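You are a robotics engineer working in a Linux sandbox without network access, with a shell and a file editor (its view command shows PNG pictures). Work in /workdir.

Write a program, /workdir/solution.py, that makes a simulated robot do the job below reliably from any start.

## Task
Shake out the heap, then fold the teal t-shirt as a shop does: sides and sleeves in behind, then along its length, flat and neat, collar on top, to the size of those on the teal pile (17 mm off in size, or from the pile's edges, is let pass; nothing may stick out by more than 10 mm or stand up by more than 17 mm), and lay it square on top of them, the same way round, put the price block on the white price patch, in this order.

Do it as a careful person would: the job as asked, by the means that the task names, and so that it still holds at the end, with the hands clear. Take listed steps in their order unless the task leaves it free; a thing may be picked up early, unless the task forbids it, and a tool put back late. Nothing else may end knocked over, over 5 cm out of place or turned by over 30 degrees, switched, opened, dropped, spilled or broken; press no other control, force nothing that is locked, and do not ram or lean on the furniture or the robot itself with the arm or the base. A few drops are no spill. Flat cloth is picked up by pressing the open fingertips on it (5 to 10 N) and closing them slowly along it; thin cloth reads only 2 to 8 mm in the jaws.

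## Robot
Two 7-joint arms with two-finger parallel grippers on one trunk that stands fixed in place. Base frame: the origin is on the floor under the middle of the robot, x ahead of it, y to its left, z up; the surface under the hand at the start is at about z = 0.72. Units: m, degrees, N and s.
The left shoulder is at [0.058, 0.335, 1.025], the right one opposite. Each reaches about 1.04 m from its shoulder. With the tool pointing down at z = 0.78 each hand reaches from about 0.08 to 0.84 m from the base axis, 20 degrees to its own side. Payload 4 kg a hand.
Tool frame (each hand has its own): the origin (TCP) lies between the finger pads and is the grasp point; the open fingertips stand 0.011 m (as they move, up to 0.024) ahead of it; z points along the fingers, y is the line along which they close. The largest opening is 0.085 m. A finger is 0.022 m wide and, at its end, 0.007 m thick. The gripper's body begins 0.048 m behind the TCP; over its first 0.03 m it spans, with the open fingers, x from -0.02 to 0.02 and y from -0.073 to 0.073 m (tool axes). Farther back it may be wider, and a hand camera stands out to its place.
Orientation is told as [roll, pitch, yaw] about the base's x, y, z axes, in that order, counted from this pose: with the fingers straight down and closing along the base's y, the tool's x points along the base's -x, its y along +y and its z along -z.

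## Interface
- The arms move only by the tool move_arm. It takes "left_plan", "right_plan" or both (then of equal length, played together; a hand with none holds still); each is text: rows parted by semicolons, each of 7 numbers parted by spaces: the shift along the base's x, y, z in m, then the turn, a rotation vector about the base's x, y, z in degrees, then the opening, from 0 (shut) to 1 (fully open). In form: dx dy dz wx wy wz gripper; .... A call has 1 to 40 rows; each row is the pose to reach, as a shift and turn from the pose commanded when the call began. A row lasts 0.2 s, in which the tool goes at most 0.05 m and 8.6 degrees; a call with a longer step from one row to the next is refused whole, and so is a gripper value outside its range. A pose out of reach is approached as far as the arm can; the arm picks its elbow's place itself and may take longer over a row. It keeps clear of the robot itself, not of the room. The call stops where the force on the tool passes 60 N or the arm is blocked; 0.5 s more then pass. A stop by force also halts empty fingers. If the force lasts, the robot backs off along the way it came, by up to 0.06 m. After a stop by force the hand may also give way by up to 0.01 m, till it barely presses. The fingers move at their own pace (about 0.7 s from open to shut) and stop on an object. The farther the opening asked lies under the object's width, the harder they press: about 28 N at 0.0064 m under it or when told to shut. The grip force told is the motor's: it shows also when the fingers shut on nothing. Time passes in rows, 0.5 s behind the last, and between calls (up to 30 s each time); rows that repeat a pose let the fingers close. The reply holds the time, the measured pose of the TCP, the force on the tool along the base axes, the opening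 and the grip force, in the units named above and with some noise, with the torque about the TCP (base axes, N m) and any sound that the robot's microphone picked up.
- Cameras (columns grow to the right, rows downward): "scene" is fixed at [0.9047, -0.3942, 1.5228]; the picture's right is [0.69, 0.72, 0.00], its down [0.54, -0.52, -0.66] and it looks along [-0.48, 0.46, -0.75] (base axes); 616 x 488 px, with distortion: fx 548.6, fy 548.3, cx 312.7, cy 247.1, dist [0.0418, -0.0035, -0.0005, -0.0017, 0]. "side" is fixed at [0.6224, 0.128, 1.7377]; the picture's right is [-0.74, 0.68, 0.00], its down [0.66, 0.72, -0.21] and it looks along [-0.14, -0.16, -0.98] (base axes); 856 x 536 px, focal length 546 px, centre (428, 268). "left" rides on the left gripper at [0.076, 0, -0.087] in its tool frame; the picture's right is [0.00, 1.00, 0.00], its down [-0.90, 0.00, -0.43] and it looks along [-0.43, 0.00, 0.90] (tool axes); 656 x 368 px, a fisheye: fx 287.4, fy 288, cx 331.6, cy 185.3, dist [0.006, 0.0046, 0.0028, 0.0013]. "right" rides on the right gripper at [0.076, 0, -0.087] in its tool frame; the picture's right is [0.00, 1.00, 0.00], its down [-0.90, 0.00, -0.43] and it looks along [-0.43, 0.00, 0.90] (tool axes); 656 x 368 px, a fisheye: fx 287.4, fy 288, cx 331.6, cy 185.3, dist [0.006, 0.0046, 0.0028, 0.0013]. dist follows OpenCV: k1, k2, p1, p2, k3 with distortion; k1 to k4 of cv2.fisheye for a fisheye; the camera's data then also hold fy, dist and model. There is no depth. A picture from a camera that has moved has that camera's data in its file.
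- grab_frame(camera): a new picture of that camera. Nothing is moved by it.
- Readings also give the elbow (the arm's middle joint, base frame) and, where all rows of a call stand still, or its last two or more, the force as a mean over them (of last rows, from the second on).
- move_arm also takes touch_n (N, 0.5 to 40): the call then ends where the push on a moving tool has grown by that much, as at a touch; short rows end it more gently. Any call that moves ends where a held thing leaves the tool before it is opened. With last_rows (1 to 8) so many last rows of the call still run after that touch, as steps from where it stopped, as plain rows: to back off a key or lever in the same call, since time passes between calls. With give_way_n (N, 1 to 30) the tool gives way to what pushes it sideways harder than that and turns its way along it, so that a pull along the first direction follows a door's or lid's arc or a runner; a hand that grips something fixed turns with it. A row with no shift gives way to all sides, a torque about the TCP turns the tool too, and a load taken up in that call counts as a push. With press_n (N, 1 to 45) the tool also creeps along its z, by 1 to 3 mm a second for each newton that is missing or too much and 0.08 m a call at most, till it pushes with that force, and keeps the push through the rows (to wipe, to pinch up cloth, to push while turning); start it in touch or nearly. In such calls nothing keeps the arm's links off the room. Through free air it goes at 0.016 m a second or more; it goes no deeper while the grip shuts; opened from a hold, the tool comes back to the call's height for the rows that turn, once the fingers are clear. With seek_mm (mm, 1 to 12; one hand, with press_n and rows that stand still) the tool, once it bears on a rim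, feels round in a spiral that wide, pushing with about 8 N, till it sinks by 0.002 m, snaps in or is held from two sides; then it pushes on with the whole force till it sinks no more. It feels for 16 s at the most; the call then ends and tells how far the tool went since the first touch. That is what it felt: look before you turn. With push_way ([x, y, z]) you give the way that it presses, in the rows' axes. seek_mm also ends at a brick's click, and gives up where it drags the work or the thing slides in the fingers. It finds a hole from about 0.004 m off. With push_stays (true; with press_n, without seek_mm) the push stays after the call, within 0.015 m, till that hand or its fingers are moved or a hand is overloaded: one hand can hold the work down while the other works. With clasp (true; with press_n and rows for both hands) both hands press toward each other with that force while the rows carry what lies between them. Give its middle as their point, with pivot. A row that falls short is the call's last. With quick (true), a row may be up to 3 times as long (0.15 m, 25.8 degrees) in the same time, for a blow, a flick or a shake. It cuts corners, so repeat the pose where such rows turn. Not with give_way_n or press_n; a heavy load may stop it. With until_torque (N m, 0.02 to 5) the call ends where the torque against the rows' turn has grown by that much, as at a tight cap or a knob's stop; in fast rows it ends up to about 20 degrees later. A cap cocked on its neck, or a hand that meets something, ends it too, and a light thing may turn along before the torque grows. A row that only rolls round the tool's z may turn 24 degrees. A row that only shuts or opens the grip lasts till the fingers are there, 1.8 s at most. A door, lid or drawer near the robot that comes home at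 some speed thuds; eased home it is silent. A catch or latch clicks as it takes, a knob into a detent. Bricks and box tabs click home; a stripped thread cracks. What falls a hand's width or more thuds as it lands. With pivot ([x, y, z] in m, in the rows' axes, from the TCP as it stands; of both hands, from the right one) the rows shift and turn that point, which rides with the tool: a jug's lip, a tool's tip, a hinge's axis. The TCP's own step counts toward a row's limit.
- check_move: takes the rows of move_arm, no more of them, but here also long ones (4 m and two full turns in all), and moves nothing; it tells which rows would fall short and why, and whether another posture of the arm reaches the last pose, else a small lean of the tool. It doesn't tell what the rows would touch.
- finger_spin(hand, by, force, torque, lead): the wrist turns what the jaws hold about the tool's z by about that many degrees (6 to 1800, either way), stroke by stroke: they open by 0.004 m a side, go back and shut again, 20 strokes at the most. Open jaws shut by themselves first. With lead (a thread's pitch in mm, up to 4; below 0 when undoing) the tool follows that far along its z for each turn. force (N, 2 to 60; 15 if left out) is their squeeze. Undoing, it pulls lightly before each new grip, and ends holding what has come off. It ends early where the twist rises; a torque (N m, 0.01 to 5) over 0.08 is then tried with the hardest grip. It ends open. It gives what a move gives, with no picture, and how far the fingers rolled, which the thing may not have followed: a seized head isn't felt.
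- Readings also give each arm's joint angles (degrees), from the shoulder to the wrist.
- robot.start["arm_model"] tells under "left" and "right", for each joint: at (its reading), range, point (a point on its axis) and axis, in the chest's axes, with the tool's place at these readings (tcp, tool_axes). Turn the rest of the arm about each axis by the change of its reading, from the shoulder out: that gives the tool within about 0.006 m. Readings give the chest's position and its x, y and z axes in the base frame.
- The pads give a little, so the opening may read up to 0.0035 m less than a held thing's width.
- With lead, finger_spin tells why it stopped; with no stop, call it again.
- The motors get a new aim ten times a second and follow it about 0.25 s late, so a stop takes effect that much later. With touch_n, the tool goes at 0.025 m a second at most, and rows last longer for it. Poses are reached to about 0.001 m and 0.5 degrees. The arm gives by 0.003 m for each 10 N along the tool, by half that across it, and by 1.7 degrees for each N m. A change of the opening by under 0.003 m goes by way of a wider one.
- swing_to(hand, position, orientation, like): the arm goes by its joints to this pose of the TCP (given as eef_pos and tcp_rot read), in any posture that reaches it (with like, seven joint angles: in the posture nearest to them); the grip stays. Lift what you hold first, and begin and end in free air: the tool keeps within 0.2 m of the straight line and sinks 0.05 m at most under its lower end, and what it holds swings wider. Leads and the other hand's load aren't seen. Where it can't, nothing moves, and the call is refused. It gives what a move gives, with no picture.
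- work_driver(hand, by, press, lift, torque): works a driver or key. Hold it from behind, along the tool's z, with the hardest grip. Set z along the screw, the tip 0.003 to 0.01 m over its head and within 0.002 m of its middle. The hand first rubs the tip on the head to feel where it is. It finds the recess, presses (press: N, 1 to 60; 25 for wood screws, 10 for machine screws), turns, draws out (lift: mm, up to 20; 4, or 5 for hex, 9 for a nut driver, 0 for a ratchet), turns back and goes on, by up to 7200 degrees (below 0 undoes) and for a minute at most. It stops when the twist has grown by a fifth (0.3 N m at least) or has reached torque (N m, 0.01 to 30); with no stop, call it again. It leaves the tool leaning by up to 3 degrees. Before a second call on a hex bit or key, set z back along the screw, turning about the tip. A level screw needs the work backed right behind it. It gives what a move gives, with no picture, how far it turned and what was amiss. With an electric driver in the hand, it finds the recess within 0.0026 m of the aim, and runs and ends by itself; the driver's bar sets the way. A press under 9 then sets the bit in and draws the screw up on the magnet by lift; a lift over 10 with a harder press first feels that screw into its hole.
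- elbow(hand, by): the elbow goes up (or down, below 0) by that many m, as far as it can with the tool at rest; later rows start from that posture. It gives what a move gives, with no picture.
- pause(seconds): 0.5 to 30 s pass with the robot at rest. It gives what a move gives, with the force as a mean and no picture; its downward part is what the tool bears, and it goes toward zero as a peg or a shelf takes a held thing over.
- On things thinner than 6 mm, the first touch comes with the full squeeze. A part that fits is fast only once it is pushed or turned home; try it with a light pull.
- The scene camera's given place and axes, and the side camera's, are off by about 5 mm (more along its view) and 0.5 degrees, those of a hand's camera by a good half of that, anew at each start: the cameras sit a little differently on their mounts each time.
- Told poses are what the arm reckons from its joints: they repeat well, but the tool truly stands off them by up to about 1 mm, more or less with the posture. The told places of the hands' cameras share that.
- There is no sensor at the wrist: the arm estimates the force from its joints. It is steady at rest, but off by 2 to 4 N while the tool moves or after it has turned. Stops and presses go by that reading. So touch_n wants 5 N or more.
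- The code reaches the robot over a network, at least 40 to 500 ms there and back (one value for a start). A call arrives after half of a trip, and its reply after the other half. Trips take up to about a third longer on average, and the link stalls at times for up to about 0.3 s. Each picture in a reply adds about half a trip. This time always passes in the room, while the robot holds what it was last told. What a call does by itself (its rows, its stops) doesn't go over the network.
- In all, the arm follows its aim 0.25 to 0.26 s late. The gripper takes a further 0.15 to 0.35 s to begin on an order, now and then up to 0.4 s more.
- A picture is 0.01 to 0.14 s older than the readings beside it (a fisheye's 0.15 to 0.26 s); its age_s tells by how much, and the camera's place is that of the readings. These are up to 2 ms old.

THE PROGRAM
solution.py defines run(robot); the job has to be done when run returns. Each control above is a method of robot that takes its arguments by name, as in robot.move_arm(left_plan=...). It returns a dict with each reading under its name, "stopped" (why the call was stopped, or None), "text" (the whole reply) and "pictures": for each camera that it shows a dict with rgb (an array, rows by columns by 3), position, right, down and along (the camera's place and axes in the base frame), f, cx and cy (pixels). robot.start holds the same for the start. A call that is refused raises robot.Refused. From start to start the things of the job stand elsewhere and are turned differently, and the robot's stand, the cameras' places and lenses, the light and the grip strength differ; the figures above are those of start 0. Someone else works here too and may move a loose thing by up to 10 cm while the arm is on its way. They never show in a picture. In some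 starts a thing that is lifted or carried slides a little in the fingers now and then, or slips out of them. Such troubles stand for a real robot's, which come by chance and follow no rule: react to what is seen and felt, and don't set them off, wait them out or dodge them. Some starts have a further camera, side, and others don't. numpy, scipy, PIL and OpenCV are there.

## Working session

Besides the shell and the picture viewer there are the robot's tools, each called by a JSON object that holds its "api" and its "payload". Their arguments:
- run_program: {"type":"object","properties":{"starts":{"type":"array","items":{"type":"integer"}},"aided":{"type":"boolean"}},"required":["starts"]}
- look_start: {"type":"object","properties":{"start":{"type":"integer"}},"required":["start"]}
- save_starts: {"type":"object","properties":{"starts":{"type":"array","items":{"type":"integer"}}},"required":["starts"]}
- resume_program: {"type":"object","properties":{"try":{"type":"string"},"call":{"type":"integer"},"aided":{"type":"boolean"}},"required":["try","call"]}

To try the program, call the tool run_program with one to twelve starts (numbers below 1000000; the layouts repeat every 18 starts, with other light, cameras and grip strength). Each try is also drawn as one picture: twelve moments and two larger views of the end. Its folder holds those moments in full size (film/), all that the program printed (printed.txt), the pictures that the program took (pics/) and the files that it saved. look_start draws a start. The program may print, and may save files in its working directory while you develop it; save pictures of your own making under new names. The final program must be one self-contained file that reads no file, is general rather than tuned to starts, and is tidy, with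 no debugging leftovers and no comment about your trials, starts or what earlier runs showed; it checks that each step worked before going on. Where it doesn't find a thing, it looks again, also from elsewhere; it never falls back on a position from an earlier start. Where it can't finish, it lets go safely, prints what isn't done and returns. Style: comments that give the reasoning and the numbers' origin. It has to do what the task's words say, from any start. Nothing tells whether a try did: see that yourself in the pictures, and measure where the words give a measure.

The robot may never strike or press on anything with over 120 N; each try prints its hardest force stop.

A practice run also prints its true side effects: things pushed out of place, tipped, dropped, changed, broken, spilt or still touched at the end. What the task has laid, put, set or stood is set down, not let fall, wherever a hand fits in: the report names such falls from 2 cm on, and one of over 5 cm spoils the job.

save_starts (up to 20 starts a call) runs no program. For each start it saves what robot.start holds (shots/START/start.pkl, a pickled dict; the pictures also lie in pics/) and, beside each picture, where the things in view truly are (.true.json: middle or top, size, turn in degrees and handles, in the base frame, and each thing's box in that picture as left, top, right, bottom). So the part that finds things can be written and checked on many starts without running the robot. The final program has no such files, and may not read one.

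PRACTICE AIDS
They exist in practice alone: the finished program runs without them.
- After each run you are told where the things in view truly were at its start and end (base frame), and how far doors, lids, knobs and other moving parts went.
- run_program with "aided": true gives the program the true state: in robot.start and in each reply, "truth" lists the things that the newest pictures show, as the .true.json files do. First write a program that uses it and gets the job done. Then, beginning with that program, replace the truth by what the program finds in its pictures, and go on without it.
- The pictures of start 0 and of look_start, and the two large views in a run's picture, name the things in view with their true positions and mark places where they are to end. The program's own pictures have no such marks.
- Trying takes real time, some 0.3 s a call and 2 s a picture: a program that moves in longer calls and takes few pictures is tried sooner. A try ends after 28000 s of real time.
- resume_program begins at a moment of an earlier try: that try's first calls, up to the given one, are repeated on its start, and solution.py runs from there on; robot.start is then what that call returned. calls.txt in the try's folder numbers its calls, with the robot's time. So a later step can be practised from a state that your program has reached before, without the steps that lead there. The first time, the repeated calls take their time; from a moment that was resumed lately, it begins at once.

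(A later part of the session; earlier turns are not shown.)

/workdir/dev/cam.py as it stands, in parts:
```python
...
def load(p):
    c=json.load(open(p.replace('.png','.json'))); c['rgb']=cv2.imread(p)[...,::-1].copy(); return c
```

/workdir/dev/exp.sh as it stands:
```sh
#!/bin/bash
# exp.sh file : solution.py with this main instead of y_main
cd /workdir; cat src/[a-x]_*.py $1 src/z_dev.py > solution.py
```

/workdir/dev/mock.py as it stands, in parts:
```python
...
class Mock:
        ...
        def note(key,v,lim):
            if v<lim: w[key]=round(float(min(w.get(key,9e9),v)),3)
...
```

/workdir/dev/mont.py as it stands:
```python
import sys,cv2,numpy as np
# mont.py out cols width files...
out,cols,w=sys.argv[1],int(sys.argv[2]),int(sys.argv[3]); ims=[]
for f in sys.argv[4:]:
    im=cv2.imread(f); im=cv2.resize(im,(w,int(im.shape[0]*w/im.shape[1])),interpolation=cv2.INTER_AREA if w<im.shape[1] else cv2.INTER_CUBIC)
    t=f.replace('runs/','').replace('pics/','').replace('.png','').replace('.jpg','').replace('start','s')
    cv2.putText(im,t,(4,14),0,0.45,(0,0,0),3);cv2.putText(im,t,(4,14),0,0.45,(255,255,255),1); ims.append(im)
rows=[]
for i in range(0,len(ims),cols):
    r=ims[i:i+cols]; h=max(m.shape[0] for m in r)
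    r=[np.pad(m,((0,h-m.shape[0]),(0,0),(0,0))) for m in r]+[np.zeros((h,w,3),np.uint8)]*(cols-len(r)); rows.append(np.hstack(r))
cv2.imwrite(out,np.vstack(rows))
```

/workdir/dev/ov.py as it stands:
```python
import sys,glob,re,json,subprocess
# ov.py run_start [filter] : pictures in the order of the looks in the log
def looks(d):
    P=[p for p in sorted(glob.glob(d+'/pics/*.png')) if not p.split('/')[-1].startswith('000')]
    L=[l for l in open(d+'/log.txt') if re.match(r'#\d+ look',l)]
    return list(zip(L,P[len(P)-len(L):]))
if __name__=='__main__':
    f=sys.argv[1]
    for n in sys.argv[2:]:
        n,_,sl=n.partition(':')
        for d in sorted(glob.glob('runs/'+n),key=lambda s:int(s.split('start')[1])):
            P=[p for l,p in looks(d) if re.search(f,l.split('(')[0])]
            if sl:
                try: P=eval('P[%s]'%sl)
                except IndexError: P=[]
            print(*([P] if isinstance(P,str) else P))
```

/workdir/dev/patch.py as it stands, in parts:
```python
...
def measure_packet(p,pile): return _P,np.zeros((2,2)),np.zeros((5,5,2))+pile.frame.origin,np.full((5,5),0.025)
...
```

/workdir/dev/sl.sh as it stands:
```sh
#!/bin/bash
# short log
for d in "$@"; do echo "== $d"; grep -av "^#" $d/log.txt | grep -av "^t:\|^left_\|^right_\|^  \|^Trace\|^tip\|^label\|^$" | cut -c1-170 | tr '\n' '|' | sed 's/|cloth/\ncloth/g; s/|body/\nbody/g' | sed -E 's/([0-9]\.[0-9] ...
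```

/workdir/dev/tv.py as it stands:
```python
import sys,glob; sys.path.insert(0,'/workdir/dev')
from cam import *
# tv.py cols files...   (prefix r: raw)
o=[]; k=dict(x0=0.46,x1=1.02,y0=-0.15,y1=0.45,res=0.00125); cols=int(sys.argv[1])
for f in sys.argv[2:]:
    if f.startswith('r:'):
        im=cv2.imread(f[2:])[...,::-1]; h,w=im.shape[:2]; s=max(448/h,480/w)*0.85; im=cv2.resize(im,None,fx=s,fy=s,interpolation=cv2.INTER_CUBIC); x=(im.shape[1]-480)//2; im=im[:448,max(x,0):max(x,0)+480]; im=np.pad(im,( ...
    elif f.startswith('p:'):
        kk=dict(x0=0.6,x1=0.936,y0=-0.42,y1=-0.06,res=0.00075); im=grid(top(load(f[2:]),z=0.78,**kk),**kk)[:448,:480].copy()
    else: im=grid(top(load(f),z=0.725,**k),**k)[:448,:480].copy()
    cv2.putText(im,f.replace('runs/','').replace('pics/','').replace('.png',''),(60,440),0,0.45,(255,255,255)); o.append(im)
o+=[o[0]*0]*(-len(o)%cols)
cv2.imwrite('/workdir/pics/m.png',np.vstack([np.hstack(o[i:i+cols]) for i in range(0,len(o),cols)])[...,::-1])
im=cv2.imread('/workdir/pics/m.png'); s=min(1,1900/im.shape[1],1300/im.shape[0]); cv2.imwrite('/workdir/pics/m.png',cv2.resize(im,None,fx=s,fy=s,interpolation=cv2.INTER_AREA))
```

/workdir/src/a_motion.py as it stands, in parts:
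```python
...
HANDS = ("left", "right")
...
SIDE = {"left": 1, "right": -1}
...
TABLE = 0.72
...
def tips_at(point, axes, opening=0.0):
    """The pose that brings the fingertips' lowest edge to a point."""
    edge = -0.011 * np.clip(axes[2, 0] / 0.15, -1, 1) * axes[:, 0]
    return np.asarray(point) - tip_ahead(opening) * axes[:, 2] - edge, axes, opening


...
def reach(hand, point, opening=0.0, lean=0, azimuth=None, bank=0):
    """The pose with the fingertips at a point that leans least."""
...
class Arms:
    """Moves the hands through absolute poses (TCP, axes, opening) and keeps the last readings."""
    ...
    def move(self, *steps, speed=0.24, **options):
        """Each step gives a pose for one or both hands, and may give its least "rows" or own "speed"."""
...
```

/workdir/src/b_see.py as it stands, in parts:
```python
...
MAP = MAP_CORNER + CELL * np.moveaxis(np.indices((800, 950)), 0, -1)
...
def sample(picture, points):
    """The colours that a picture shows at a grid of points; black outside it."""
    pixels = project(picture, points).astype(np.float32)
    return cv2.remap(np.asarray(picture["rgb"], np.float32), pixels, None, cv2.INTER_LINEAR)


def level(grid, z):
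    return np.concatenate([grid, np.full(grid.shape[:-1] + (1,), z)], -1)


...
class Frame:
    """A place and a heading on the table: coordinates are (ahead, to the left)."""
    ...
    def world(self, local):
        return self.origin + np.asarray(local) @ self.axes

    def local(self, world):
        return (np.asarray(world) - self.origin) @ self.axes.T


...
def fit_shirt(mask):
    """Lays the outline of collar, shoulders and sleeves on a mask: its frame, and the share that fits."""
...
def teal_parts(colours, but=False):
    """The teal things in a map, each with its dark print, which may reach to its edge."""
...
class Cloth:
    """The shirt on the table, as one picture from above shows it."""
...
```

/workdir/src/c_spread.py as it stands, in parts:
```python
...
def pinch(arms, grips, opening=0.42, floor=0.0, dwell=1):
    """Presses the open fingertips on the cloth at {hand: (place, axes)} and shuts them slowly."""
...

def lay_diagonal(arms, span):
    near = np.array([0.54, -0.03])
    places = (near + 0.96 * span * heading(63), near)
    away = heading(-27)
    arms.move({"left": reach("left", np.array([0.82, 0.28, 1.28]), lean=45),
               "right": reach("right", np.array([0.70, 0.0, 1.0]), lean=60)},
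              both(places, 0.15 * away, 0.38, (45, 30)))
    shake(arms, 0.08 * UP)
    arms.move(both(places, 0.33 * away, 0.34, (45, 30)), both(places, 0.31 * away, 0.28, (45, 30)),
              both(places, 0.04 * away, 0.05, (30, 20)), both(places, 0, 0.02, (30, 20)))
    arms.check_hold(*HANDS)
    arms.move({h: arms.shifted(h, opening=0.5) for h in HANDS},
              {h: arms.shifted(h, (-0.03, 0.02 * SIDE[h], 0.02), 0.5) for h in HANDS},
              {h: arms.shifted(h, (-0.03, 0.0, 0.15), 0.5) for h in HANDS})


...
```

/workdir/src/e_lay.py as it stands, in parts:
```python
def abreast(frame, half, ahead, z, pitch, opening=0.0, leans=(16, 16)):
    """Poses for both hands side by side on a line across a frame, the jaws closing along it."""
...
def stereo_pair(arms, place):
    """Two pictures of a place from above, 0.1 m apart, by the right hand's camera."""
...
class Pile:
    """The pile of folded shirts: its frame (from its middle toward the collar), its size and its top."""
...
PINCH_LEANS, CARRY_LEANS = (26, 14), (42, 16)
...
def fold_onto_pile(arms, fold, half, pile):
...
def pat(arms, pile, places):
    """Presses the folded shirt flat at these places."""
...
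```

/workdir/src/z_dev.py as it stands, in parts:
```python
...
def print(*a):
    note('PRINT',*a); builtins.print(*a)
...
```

View /workdir/pics/n.png

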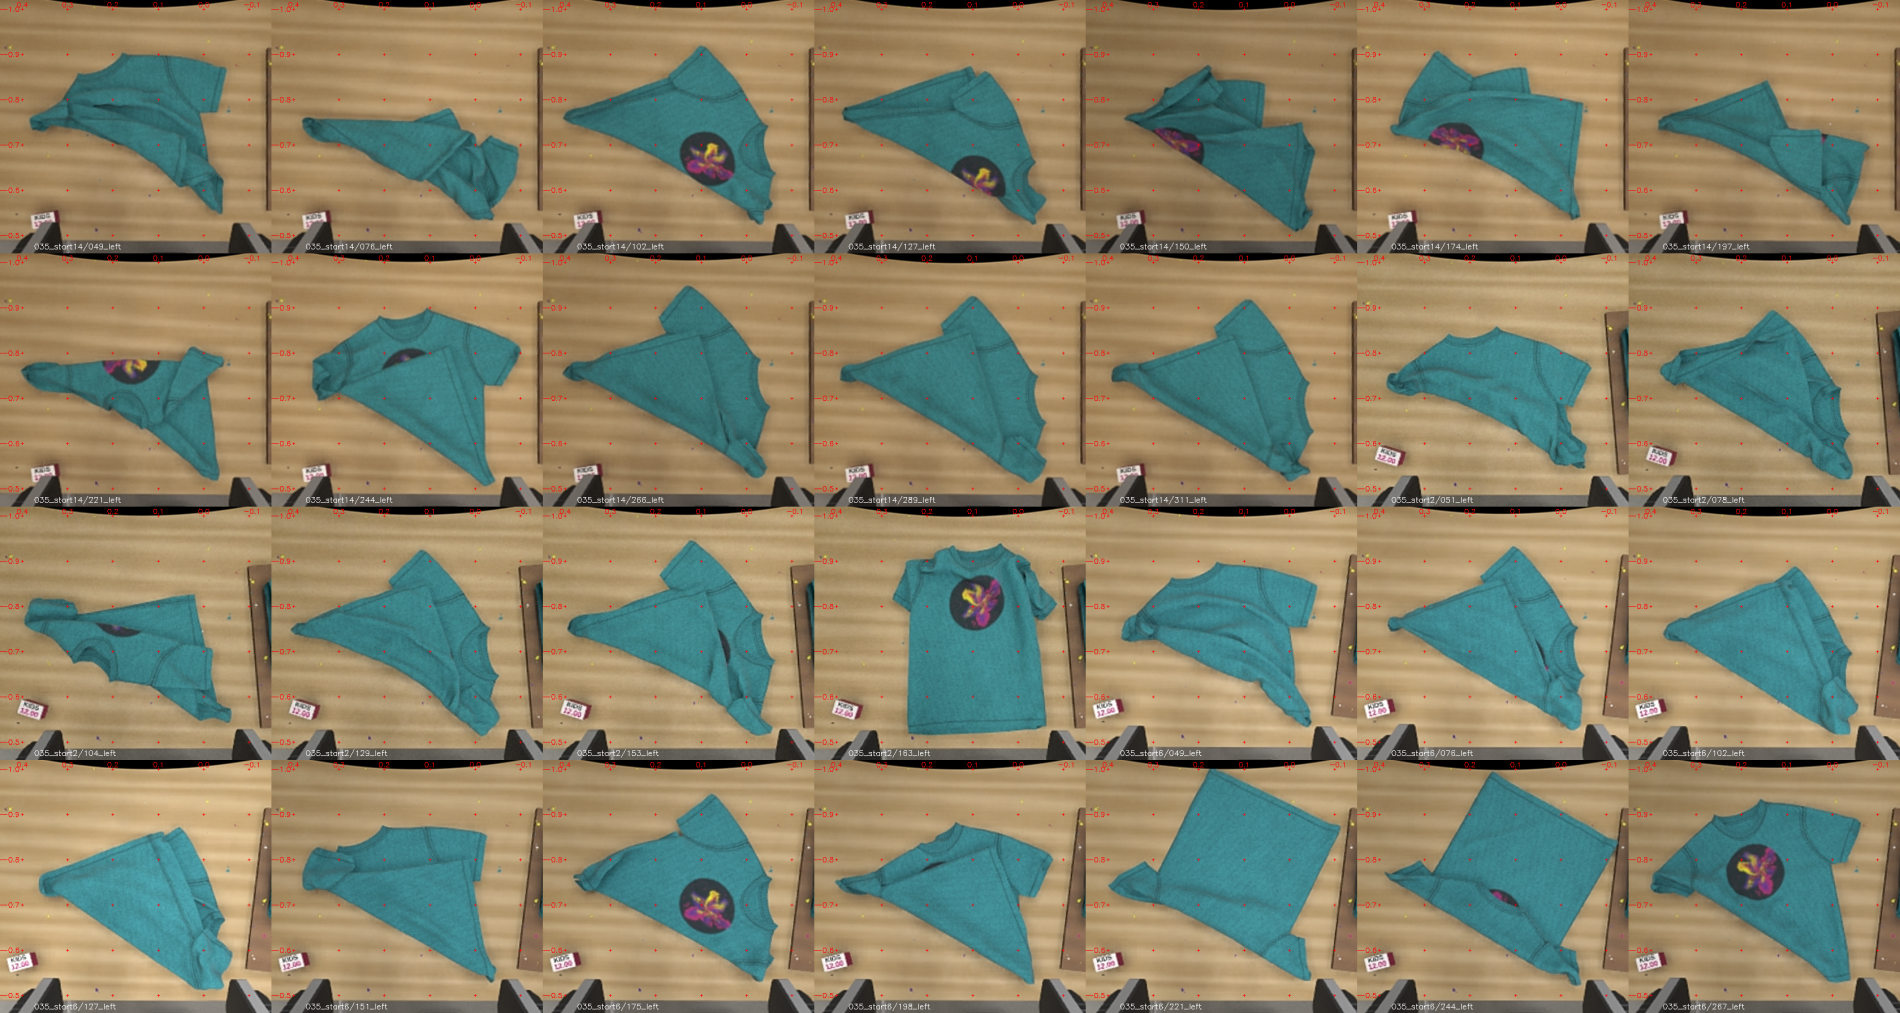

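View /workdir/pics/m.png

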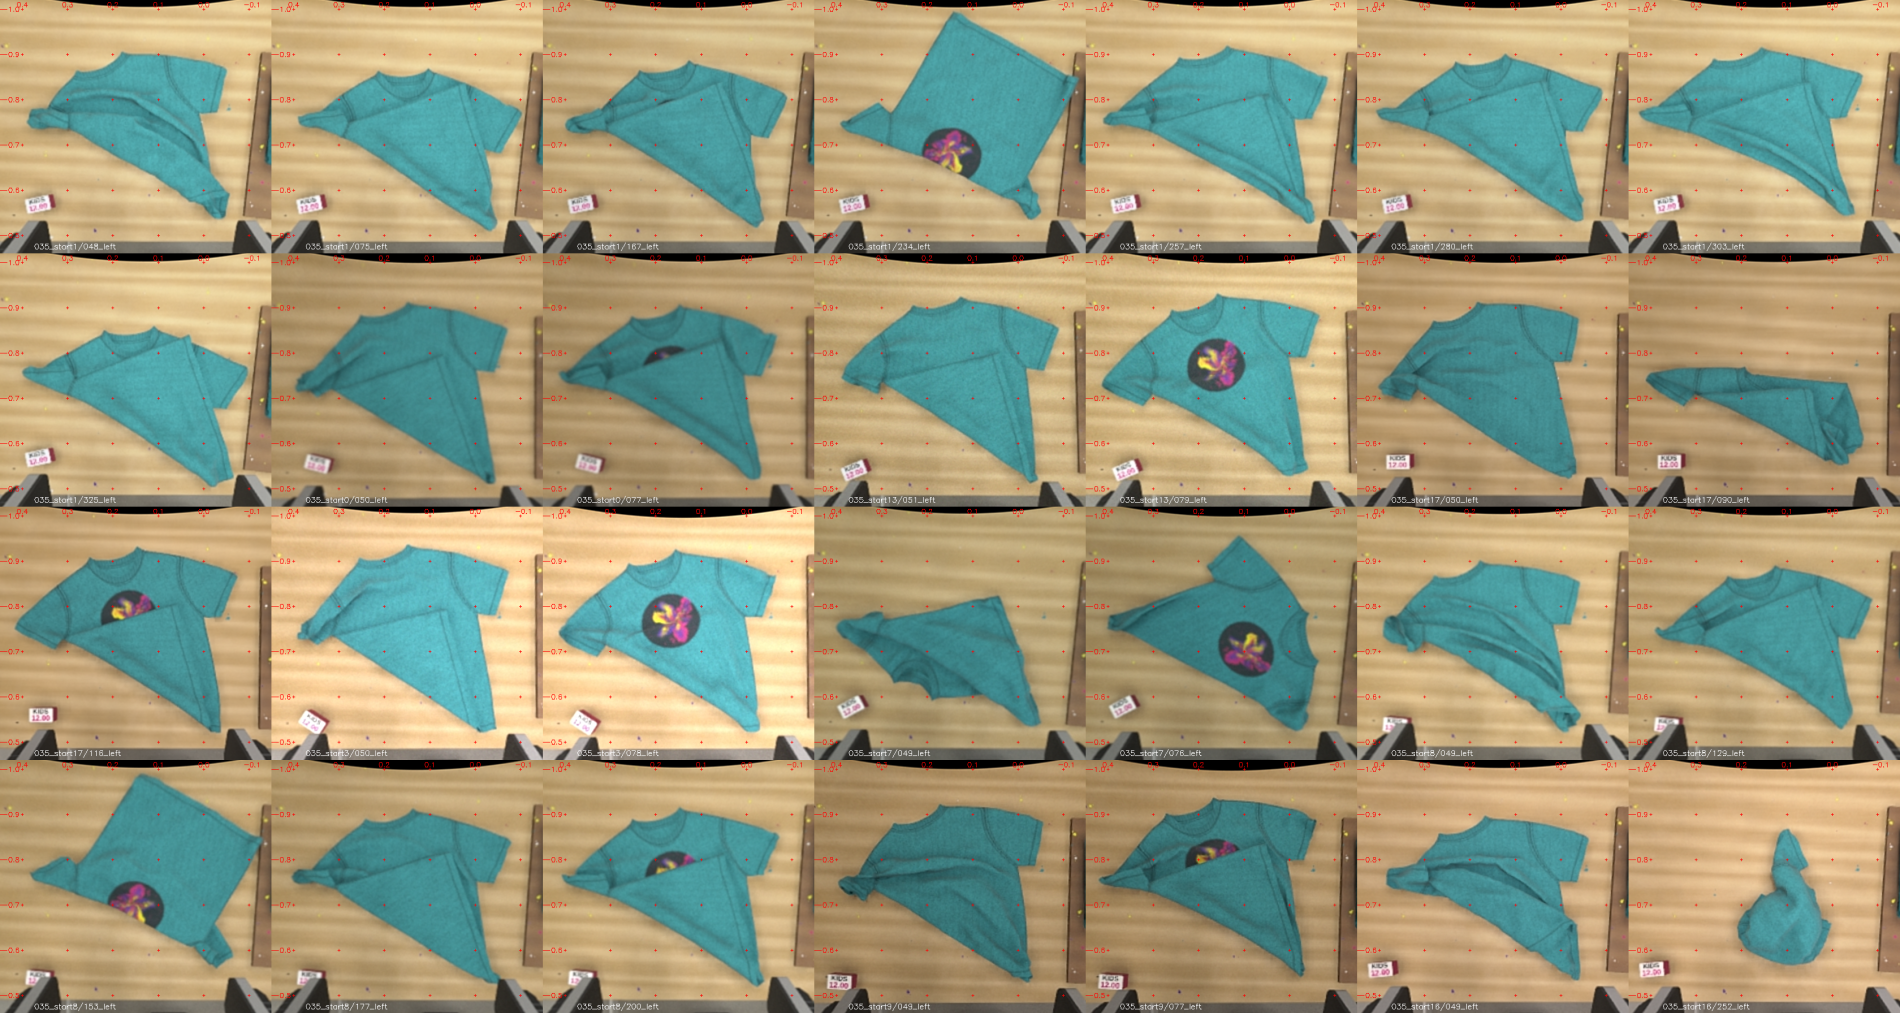

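```bash
cd /workdir && cat > dev/stg.py <<'EOF'
import sys,glob,re; sys.path.insert(0,'/workdir/dev')
from ov import looks
# stg.py run : open lay, after first tuck, strip
for d in sorted(glob.glob('runs/'+sys.argv[1]+'*'),key=lambda s:int(s.split('start')[1])):
    L=[(l,p) for l,p in looks(d) if 'see_shirt' in l]
    for i,(l,p) in enumerate(L):
        if 'fold_sides' in l and i+1<len(L): print(*[L[i+int(k)][1] for k in sys.argv[2:] or (-1,0,1)])
EOF
python3 dev/tv.py 5 $(python3 dev/stg.py 035 -1) && cp pics/m.png pics/n.png;  python3 dev/tv.py 5 $(python3 dev/stg.py 035 1); python3 -c "
import cv2,numpy as np; cv2.imwrite('pics/m.png',np.vstack([cv2.imread('pics/n.png'),cv2.imread('pics/m.png')]))"
```

```text
(no output)
```

View /workdir/pics/m.png

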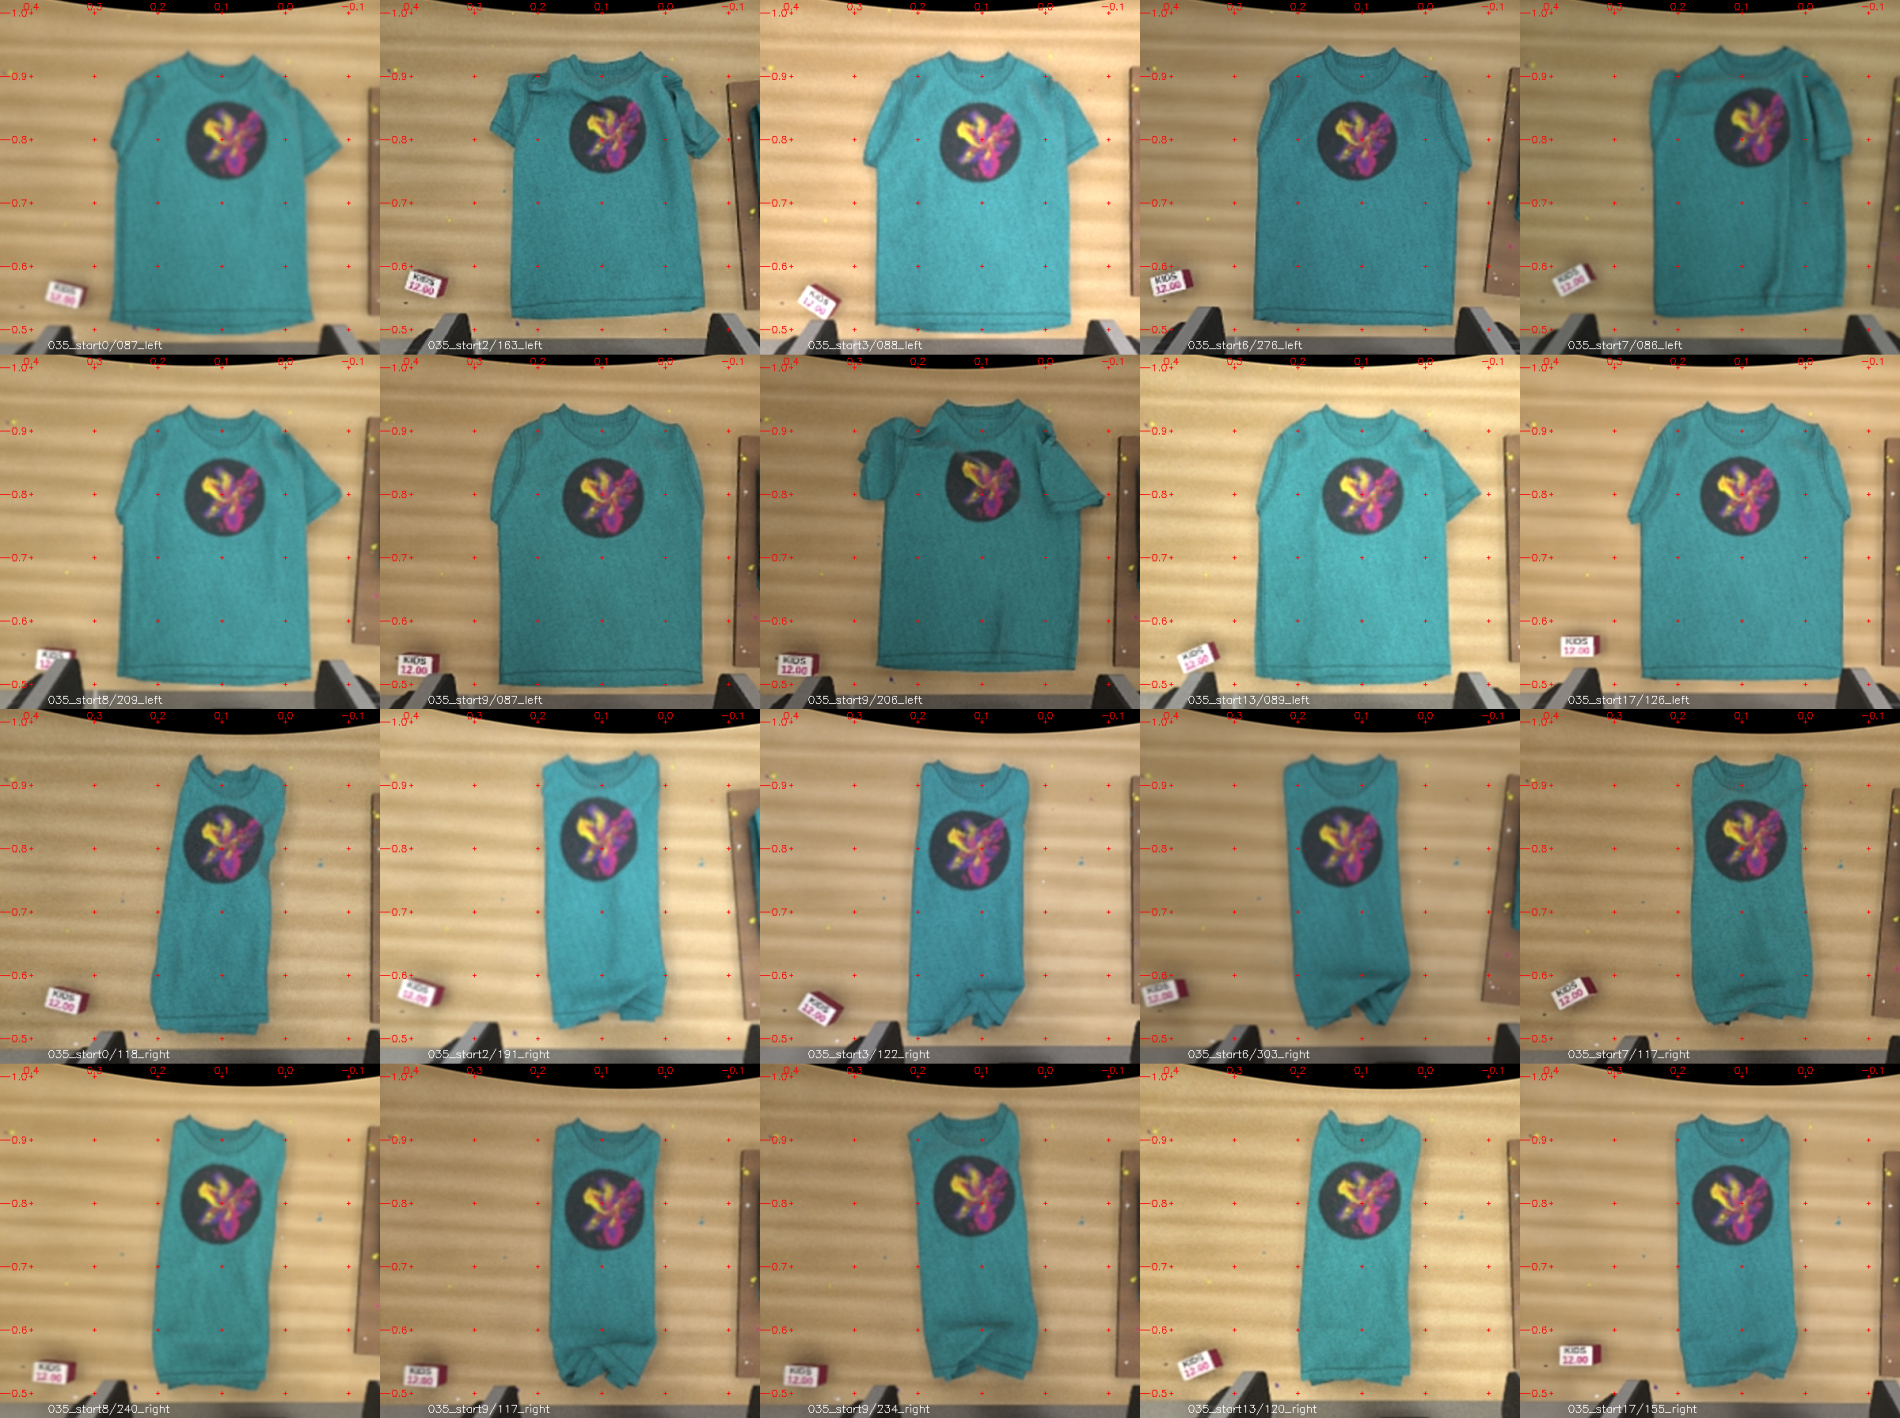

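```bash
cd /workdir && cat > /tmp/m3.py <<'EOF'
def nudge(arms, pile, side, stations, to=0.092):
    steps = []
    for ahead in stations:
        axes = reach("right", np.append(pile.frame.world((ahead, side * 0.13)), pile.top), 0.0, 15, pile.frame.angle, -18 if side < 0 else 8)[1]
        steps += [{"right": tips_at([*pile.frame.world((ahead, side * out)), pile.top + z], axes), "rows": rows}
                  for out, z, rows in ((0.135, 0.07, 1), (0.135, 0.006, 2), (0.135, 0.006, 1), (to, 0.006, 4), (to, 0.006, 2), (0.125, 0.006, 2), (0.125, 0.07, 1))]
    arms.move(*steps)

def meas(arms, pile, what):
    packet, overhang, places, heights = measure_packet(stereo_pair(arms, pile.frame.origin), pile)
    note(what, (overhang * 1000).round().tolist(), (np.percentile(heights, [0, 5, 50, 95, 100]) * 1000).round())

def main(robot):
    arms = Arms(robot)
    pile = Pile.__new__(Pile); pile.top = 0.769; pile.frame = Frame((0.748, -0.253), 0.8); pile.size = np.array([0.228, 0.184])
    note("pile [0.748 -0.253] 0.8 fold_onto_pile")
    fold, half = Frame((0.703, 0.131), 3.0), 0.049
    grips = abreast(fold, half, 0, TABLE, 0, leans=PINCH_LEANS)
    arms.move(abreast(fold, half + 0.06, -0.06, TABLE + 0.2, 0, 0.65, PINCH_LEANS))
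    pinch(arms, {h: (fold.world((0, SIDE[h] * half)), grips[h][1]) for h in HANDS}, 0.65, dwell=4)
    fold_onto_pile(arms, fold, half, pile)
    meas(arms, pile, "laid")
    nudge(arms, pile, 1, (0.02, 0.07))
    nudge(arms, pile, -1, (0.02, 0.07))
    meas(arms, pile, "nudged")
    pat(arms, pile, pile.frame.world([(s * x, s * 0.055) for s in (1, -1) for x in (-0.08, -0.025, 0.025, 0.075)]))
    meas(arms, pile, "patted")
EOF
dev/exp.sh /tmp/m3.py; RESUME=1 python3 dev/mock.py 3 /workdir/dev/patch.py | cut -c1-200
```

```text
call 2 ['main:997', 'pinch:485'] rows 16 {'arms': 0.035} {'left': [-5, 64, -15, 61, -15, 54, -85], 'right': [21, 72, -17, 40, 0, 55, 69]}
call 3 ['main:998', 'fold_onto_pile:833'] rows 16 {'arms': 0.022} {'left': [-14, 49, -32, 67, -11, 15, -67], 'right': [32, 58, 9, 39, 4, 27, 67]}
call 4 ['main:998', 'fold_onto_pile:840'] rows 12 {'arms': 0.029, 'post': 0.027} {'left': [17, 64, -35, 55, -7, -5, -66], 'right': [-32, 49, -44, 90, 13, -13, 106]}
call 5 ['main:998', 'fold_onto_pile:842'] rows 13 {'post': 0.028} {'left': [18, 67, -35, 89, -7, -27, -82], 'right': [-32, 53, -33, 121, 9, -27, 107]}
call 15 ['main:1001', 'nudge:984'] rows 34 {'post': -0.016} {'right': [10, 64, 19, 39, 1, 64, 0]}
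call 16 ['meas:987', 'stereo_pair:759'] rows 7 {'post': 0.015} {'left': [2, 11, 3, 99, -2, 46, 2], 'right': [25, 25, 14, 80, -1, 54, -14]}
mock ok, t 67.8 calls 29 1:0.7/0.7 2:0.0/0.0 6:1.0/0.3 8:1.0/1.0 14:1.0/0.0 16:1.0/1.0 22:1.0/0.1 24:1.0/1.0
```

```bash
cd /workdir && sed -i 's/-18 if side/-32 if side/; s/0\.135, /0.125, /g; s/(0.125, 0.006, 2), (0.125, 0.07, 1))\]/(0.12, 0.006, 2), (0.12, 0.07, 1))]/' /tmp/m3.py; dev/exp.sh /tmp/m3.py; RESUME=1 python3 dev/mock.py 3 /workdir/dev/patch.py | cut -c1-200; python3 dev/mont.py pics/n.png 2 900 $(python3 dev/ov.py stereo_pair 035_start8:-1 035_start3:3) start0/pics/000_side.png runs/035_start8/film/$(ls runs/035_start8/film | sed -n 10p)
```

```text
call 2 ['main:997', 'pinch:485'] rows 16 {'arms': 0.035} {'left': [-5, 64, -15, 61, -15, 54, -85], 'right': [21, 72, -17, 40, 0, 55, 69]}
call 3 ['main:998', 'fold_onto_pile:833'] rows 16 {'arms': 0.022} {'left': [-14, 49, -32, 67, -11, 15, -67], 'right': [32, 58, 9, 39, 4, 27, 67]}
call 4 ['main:998', 'fold_onto_pile:840'] rows 12 {'arms': 0.029, 'post': 0.027} {'left': [17, 64, -35, 55, -7, -5, -66], 'right': [-32, 49, -44, 90, 13, -13, 106]}
call 5 ['main:998', 'fold_onto_pile:842'] rows 13 {'post': 0.028} {'left': [18, 67, -35, 89, -7, -27, -82], 'right': [-32, 53, -33, 121, 9, -27, 107]}
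call 15 ['main:1001', 'nudge:984'] rows 34 {'post': 0.018} {'right': [19, 69, 33, 37, 3, 66, -5]}
mock ok, t 67.8 calls 29 1:0.7/0.7 2:0.0/0.0 6:1.0/0.3 8:1.0/1.0 14:1.0/0.0 16:1.0/1.0 22:1.0/0.1 24:1.0/1.0
```

View /workdir/pics/n.png

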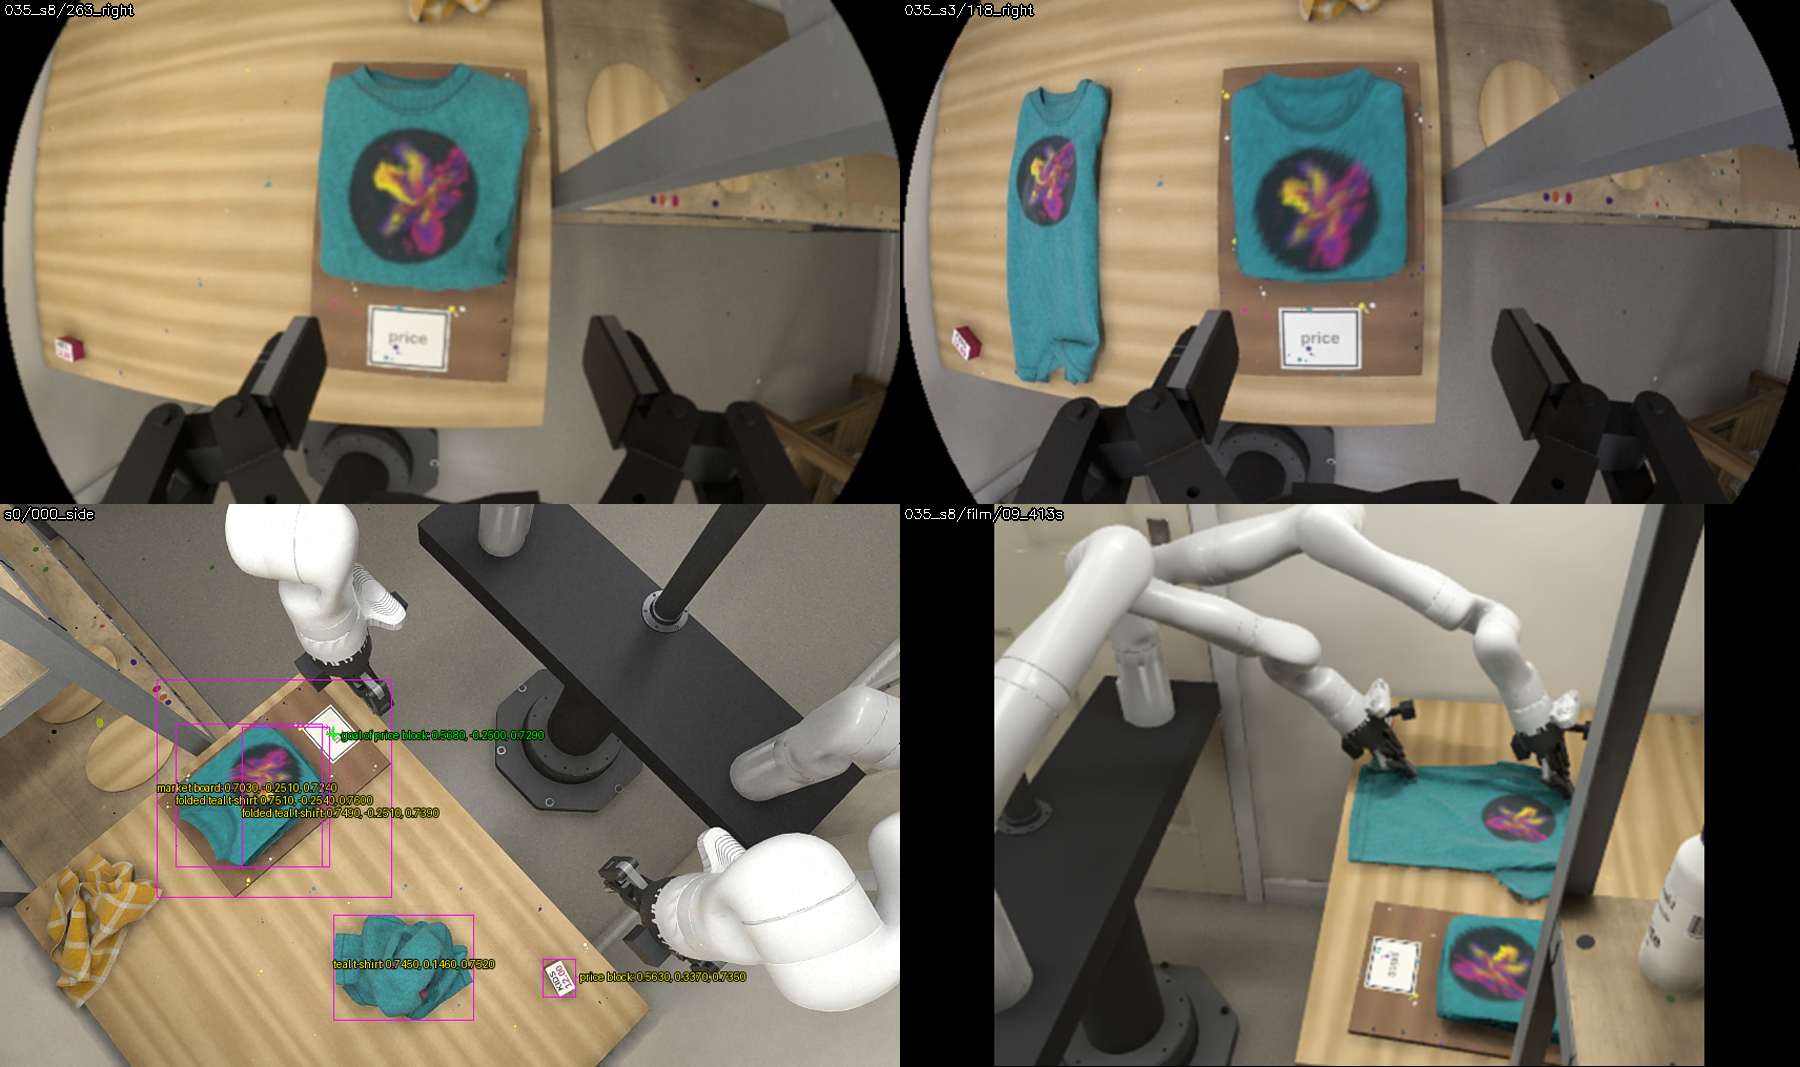

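{"api": "resume_program", "payload": {"try": "022_start0", "call": 47, "aided": true}}

```text
start 0: the program ran to its end; ended at 226 s after 29 calls; force stops 0; side effects: none; picture: runs/036_start0/film.png
truly, at the start (base frame, m): teal t-shirt middle [0.745, 0.146, 0.752], its own corners (two of the hem, then the upper outer ends) [[0.666, 0.141, 0.721], [0.738, 0.151, 0.721], [0.794, 0.048, 0.721], [0.69, 0.223, 0.721]], the middle of its top edge [0.829, 0.124, 0.725], 20% lying open; price block middle [0.563, 0.337, 0.735], turned -105.0 degrees; white price patch top [0.568, -0.25, 0.729], turned -90.0 degrees; market board middle [0.703, -0.251, 0.724], turned -90.0 degrees; folded teal t-shirt middle [0.751, -0.254, 0.76], turned -89.0 degrees; folded teal t-shirt middle [0.749, -0.251, 0.739], turned -92.0 degrees
truly, at the end (base frame, m): teal t-shirt middle [0.743, -0.251, 0.781], its own corners (two of the hem, then the upper outer ends) [[0.807, -0.201, 0.78], [0.817, -0.277, 0.775], [0.796, -0.195, 0.787], [0.799, -0.255, 0.773]], the middle of its top edge [0.862, -0.268, 0.772], 30% lying open; price block middle [0.563, 0.337, 0.735], turned -105.0 degrees; white price patch top [0.568, -0.25, 0.729], turned -90.0 degrees; folded teal t-shirt middle [0.751, -0.254, 0.76], turned -89.0 degrees; folded teal t-shirt middle [0.749, -0.251, 0.739], turned -92.0 degrees; market board middle [0.703, -0.251, 0.724], turned -90.0 degrees
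```

```bash
cd /workdir; dev/sl.sh runs/036_*; grep -ao "'top', [0-9.]*\|'corners.*" runs/036_start0/log.txt | uniq; python3 dev/pm.py 036:-2 036:-1 036
```

```text
== runs/036_start0
pile [0.748 -0.253] 0.8 fold_onto_pile|laid [[5.0, 6.0], [3.0, 11.0]] [10. 21. 28. 37. 66.]|nudged [[4.0, 3.0], [2.0, 2.0]] [18. 21. 28. 36. 69.]|patted [[2.0, 9.0], [1.0, 5.0]] [12. 18. 24. 30. 66.]|
'top', 0.808
'corners', [[0.848, -0.358, 0.78], [0.85, -0.158, 0.787], [0.639, -0.168, 0.792], [0.64, -0.348, 0.785]])
'top', 0.808
'corners', [[0.848, -0.358, 0.78], [0.85, -0.158, 0.787], [0.639, -0.168, 0.792], [0.64, -0.348, 0.785]])
'top', 0.808
'corners', [[0.643, -0.348, 0.787], [0.848, -0.338, 0.789], [0.849, -0.162, 0.787], [0.639, -0.168, 0.792]])
'top', 0.808
'corners', [[0.643, -0.348, 0.787], [0.848, -0.338, 0.789], [0.849, -0.162, 0.787], [0.639, -0.168, 0.792]])
'top', 0.801
'corners', [[0.643, -0.348, 0.787], [0.858, -0.338, 0.773], [0.849, -0.152, 0.783], [0.639, -0.166, 0.789]])
'top', 0.801
'corners', [[0.643, -0.348, 0.787], [0.858, -0.338, 0.773], [0.849, -0.152, 0.783], [0.639, -0.166, 0.789]])
036_start0 ends [-119.  121.] edges [[89, -95], [89, -101], [97, -104], [100, -105], [98, -104]] W 205 print [-17. -30.] top ['0.801']
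036_start0 ends [-118.  120.] edges [[88, -94], [89, -96], [93, -93], [97, -92], [94, -86]] W 193 print [-16. -26.] top ['0.801']
036_start0 ends [-117.  118.] edges [[89, -95], [89, -98], [100, -97], [103, -98], [102, -94]] W 203 print [-14. -24.] top ['0.801']
```

View /workdir/pics/m.png

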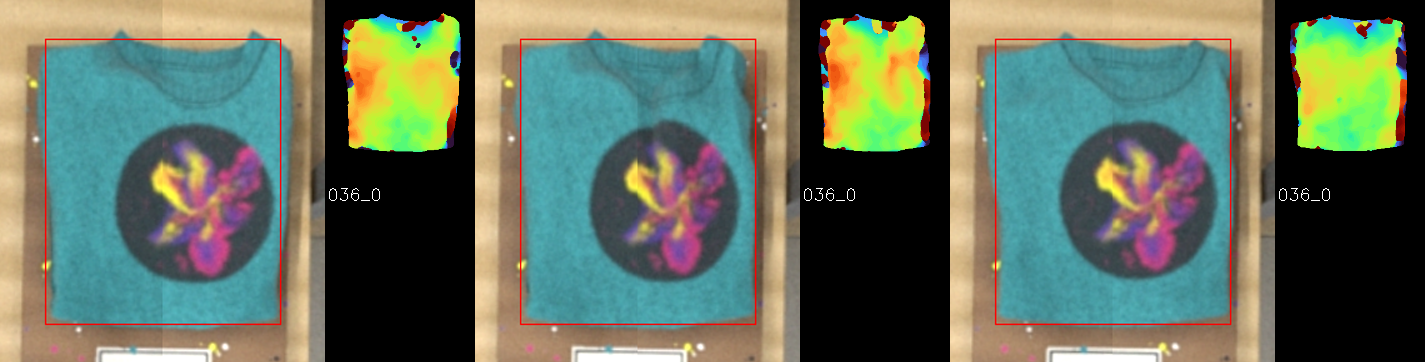

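```bash
cd /workdir && cat > dev/lays.py <<'EOF'
import sys,glob,re,pickle,os; sys.path.insert(0,'/workdir/dev')
from cam import load
from ov import looks
exec(''.join(open(f).read() for f in sorted(glob.glob('/workdir/src/[a-f]_*.py'))))
D=pickle.load(open('/tmp/lays.pkl','rb')) if os.path.exists('/tmp/lays.pkl') else {}
def cloth_of(p):
    pic=load(p); col=sample(pic,level(MAP,0.725)); return pic,col,Cloth(col,teal_parts(col,MAP[...,1]<-0.125)[0])
if __name__=='__main__':
  for a in sys.argv[1:]:
    for d in sorted(glob.glob('runs/'+a+'*')):
        T=open(d+'/log.txt').read()
        for l,p in looks(d):
            if p in D or 'see_shirt' not in l or "'neck'" not in l: continue
            prev=T[:T.index(l)].split('\n')[-4]
            if 'lay_diag' not in prev: continue
            pic,col,c=cloth_of(p); fr,fit=fit_shirt(c.mask); t=eval(l[l.index('('):])
            D[p]=dict(o=fr.origin,a=fr.angle,fit=fit,area=c.area,share=c.print_share,own=fr.local(np.array(t[0])[:,:2]),neck=fr.local(t[2][:2]))
  pickle.dump(D,open('/tmp/lays.pkl','wb'))
  for p,v in D.items(): print(p[5:-9],round(v['a']),round(v['fit'],2),round(v['area'],3),round(v['share'],2),'neck',(v['neck']*1000).round(),'OK ' if np.linalg.norm(v['neck']-(0.4,0))<0.03 else 'bad','up' if v['own'][3,1]>v['own'][2,1] else 'down')
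EOF
python3 dev/lays.py 028 029 035 | sort -k2 -n
```

```text
035_start8/pics/153 -170 0.49 0.098 0.38 neck [355.  32.] bad up
035_start6/pics/244 -114 0.46 0.111 0.07 neck [228. -87.] bad down
029_start7/pics/085 -110 0.73 0.084 0.0 neck [401.  -5.] OK  down
035_start6/pics/221 -110 0.46 0.113 0.0 neck [ 243. -114.] bad up
029_start1/pics/109 -89 0.66 0.072 0.19 neck [ 358. -139.] bad down
035_start6/pics/102 -89 0.73 0.078 0.0 neck [404.  -9.] OK  up
035_start14/pics/311 -85 0.94 0.083 0.0 neck [403.  -6.] OK  down
035_start6/pics/175 -84 0.8 0.088 0.87 neck [403.  -9.] OK  up
035_start6/pics/076 -83 0.83 0.081 0.0 neck [403.  -6.] OK  up
029_start1/pics/085 -82 0.56 0.066 0.24 neck [ 327. -142.] bad down
035_start14/pics/102 -81 0.9 0.079 0.85 neck [402.  -7.] OK  up
035_start14/pics/289 -81 0.89 0.084 0.0 neck [403.  -3.] OK  down
035_start2/pics/078 -80 0.82 0.072 0.0 neck [401.  -7.] OK  up
035_start2/pics/129 -80 0.87 0.079 0.0 neck [400.  -7.] OK  up
035_start14/pics/266 -77 0.94 0.084 0.0 neck [402.  -5.] OK  down
035_start7/pics/076 -77 0.92 0.092 0.84 neck [398.  -9.] OK  up
035_start2/pics/153 -76 0.99 0.084 0.03 neck [400.  -5.] OK  up
035_start14/pics/197 -74 0.34 0.053 0.01 neck [383. -60.] bad up
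035_start14/pics/127 -70 0.73 0.068 0.33 neck [ 374. -136.] bad up
029_start1/pics/154 -67 0.92 0.101 0.0 neck [396. -13.] OK  down
035_start9/pics/197 -66 0.93 0.099 0.31 neck [402. -11.] OK  up
029_start2/pics/107 -65 0.93 0.079 0.78 neck [397.   4.] OK  up
035_start6/pics/127 -59 0.38 0.08 0.0 neck [ 338. -161.] bad up
029_start7/pics/142 -58 1.0 0.084 0.85 neck [401.  -3.] OK  up
035_start3/pics/280 -38 0.51 0.066 0.0 neck [ 248. -220.] bad up
029_start1/pics/132 -3 0.39 0.089 0.0 neck [240. 198.] bad up
035_start16/pics/326 -3 0.65 0.084 0.01 neck [386.  82.] bad up
035_start16/pics/275 1 0.46 0.095 0.0 neck [137.  10.] bad up
035_start1/pics/075 3 0.94 0.084 0.0 neck [393.   5.] OK  up
035_start1/pics/325 4 0.94 0.085 0.0 neck [394.   3.] OK  up
029_start13/pics/048 7 1.0 0.094 0.0 neck [402.   2.] OK  down
035_start2/pics/051 8 1.0 0.069 0.0 neck [400.   3.] OK  down
035_start1/pics/280 9 1.0 0.086 0.0 neck [394.   1.] OK  up
035_start14/pics/244 9 1.0 0.093 0.11 neck [398.  -0.] OK  up
035_start1/pics/167 10 0.85 0.083 0.0 neck [394.   4.] OK  up
035_start14/pics/221 10 0.62 0.054 0.19 neck [294. 135.] bad down
035_start13/pics/051 11 0.99 0.1 0.0 neck [401.   2.] OK  down
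035_start6/pics/198 11 0.48 0.078 0.0 neck [389.   1.] OK  up
035_start1/pics/257 12 0.96 0.093 0.0 neck [392.   6.] OK  down
035_start8/pics/177 12 1.0 0.091 0.0 neck [397.  -0.] OK  down
029_start13/pics/074 13 0.99 0.1 0.83 neck [401.  -2.] OK  up
029_start2/pics/131 13 1.0 0.097 0.0 neck [397.   3.] OK  down
035_start0/pics/077 13 1.0 0.089 0.09 neck [405.  -5.] OK  up
035_start1/pics/303 13 0.97 0.087 0.0 neck [393.   4.] OK  down
035_start17/pics/116 13 1.0 0.102 0.43 neck [400.   1.] OK  up
035_start8/pics/129 13 1.0 0.081 0.0 neck [398.  -0.] OK  up
029_start1/pics/177 14 0.76 0.104 0.52 neck [390.  10.] OK  up
029_start4/pics/048 14 0.65 0.099 0.89 neck [401.  -1.] OK  up
029_start7/pics/165 15 1.0 0.096 0.0 neck [397.   2.] OK  down
035_start3/pics/078 15 0.94 0.101 0.9 neck [398.   1.] OK  up
035_start8/pics/200 15 1.0 0.092 0.24 neck [398.  -2.] OK  up
029_start5/pics/126 16 0.97 0.102 0.89 neck [400.   4.] OK  up
035_start0/pics/050 16 0.87 0.097 0.0 neck [406.  -2.] OK  down
029_start7/pics/109 17 0.86 0.075 0.0 neck [382. 105.] bad up
035_start3/pics/050 17 0.87 0.103 0.0 neck [398.   4.] OK  down
035_start13/pics/079 18 0.99 0.104 0.85 neck [401.  -2.] OK  up
035_start6/pics/049 18 1.0 0.079 0.0 neck [397.   4.] OK  down
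035_start6/pics/267 18 0.97 0.1 0.91 neck [398.   2.] OK  up
035_start16/pics/049 19 0.94 0.08 0.0 neck [396.   5.] OK  down
035_start8/pics/049 19 1.0 0.085 0.0 neck [397.   0.] OK  down
035_start9/pics/077 19 0.93 0.093 0.31 neck [391.   1.] OK  up
029_start5/pics/103 21 0.99 0.099 0.0 neck [401.   2.] OK  down
035_start1/pics/048 21 0.93 0.083 0.0 neck [390.   7.] OK  down
035_start9/pics/049 22 0.93 0.095 0.0 neck [392.   3.] OK  down
035_start14/pics/049 23 0.83 0.073 0.0 neck [398.   5.] OK  down
035_start17/pics/050 23 1.0 0.097 0.0 neck [400.   2.] OK  down
035_start6/pics/151 26 0.72 0.079 0.0 neck [401.   5.] OK  down
035_start3/pics/258 29 0.55 0.079 0.16 neck [-18. -73.] bad up
029_start14/pics/048 32 0.87 0.083 0.23 neck [398.   5.] OK  up
029_start10/pics/048 33 0.93 0.083 0.12 neck [396.   3.] OK  up
029_start2/pics/050 33 0.85 0.081 0.2 neck [400.   6.] OK  up
029_start5/pics/047 33 0.89 0.082 0.18 neck [401.   6.] OK  up
029_start7/pics/048 37 0.8 0.085 0.18 neck [394.   2.] OK  up
035_start1/pics/234 37 0.44 0.105 0.45 neck [238.  94.] bad down
029_start1/pics/048 38 0.54 0.071 0.35 neck [380. -26.] bad up
035_start3/pics/190 42 0.63 0.065 0.52 neck [396.  85.] bad up
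035_start14/pics/150 131 0.55 0.068 0.22 neck [ 409. -125.] bad up
035_start3/pics/235 132 0.62 0.061 0.37 neck [ 425. -113.] bad up
035_start9/pics/173 133 0.7 0.075 0.16 neck [ 440. -136.] bad down
035_start14/pics/174 135 0.58 0.076 0.26 neck [ 444. -107.] bad up
035_start3/pics/213 137 0.45 0.067 0.36 neck [ 464. -246.] bad up
035_start2/pics/104 153 0.75 0.064 0.09 neck [394.  -4.] OK  up
035_start7/pics/049 158 1.0 0.066 0.0 neck [404.   1.] OK  up
035_start17/pics/090 163 0.41 0.049 0.0 neck [297. -97.] bad down
035_start14/pics/076 166 0.54 0.053 0.0 neck [451. 132.] bad down
```

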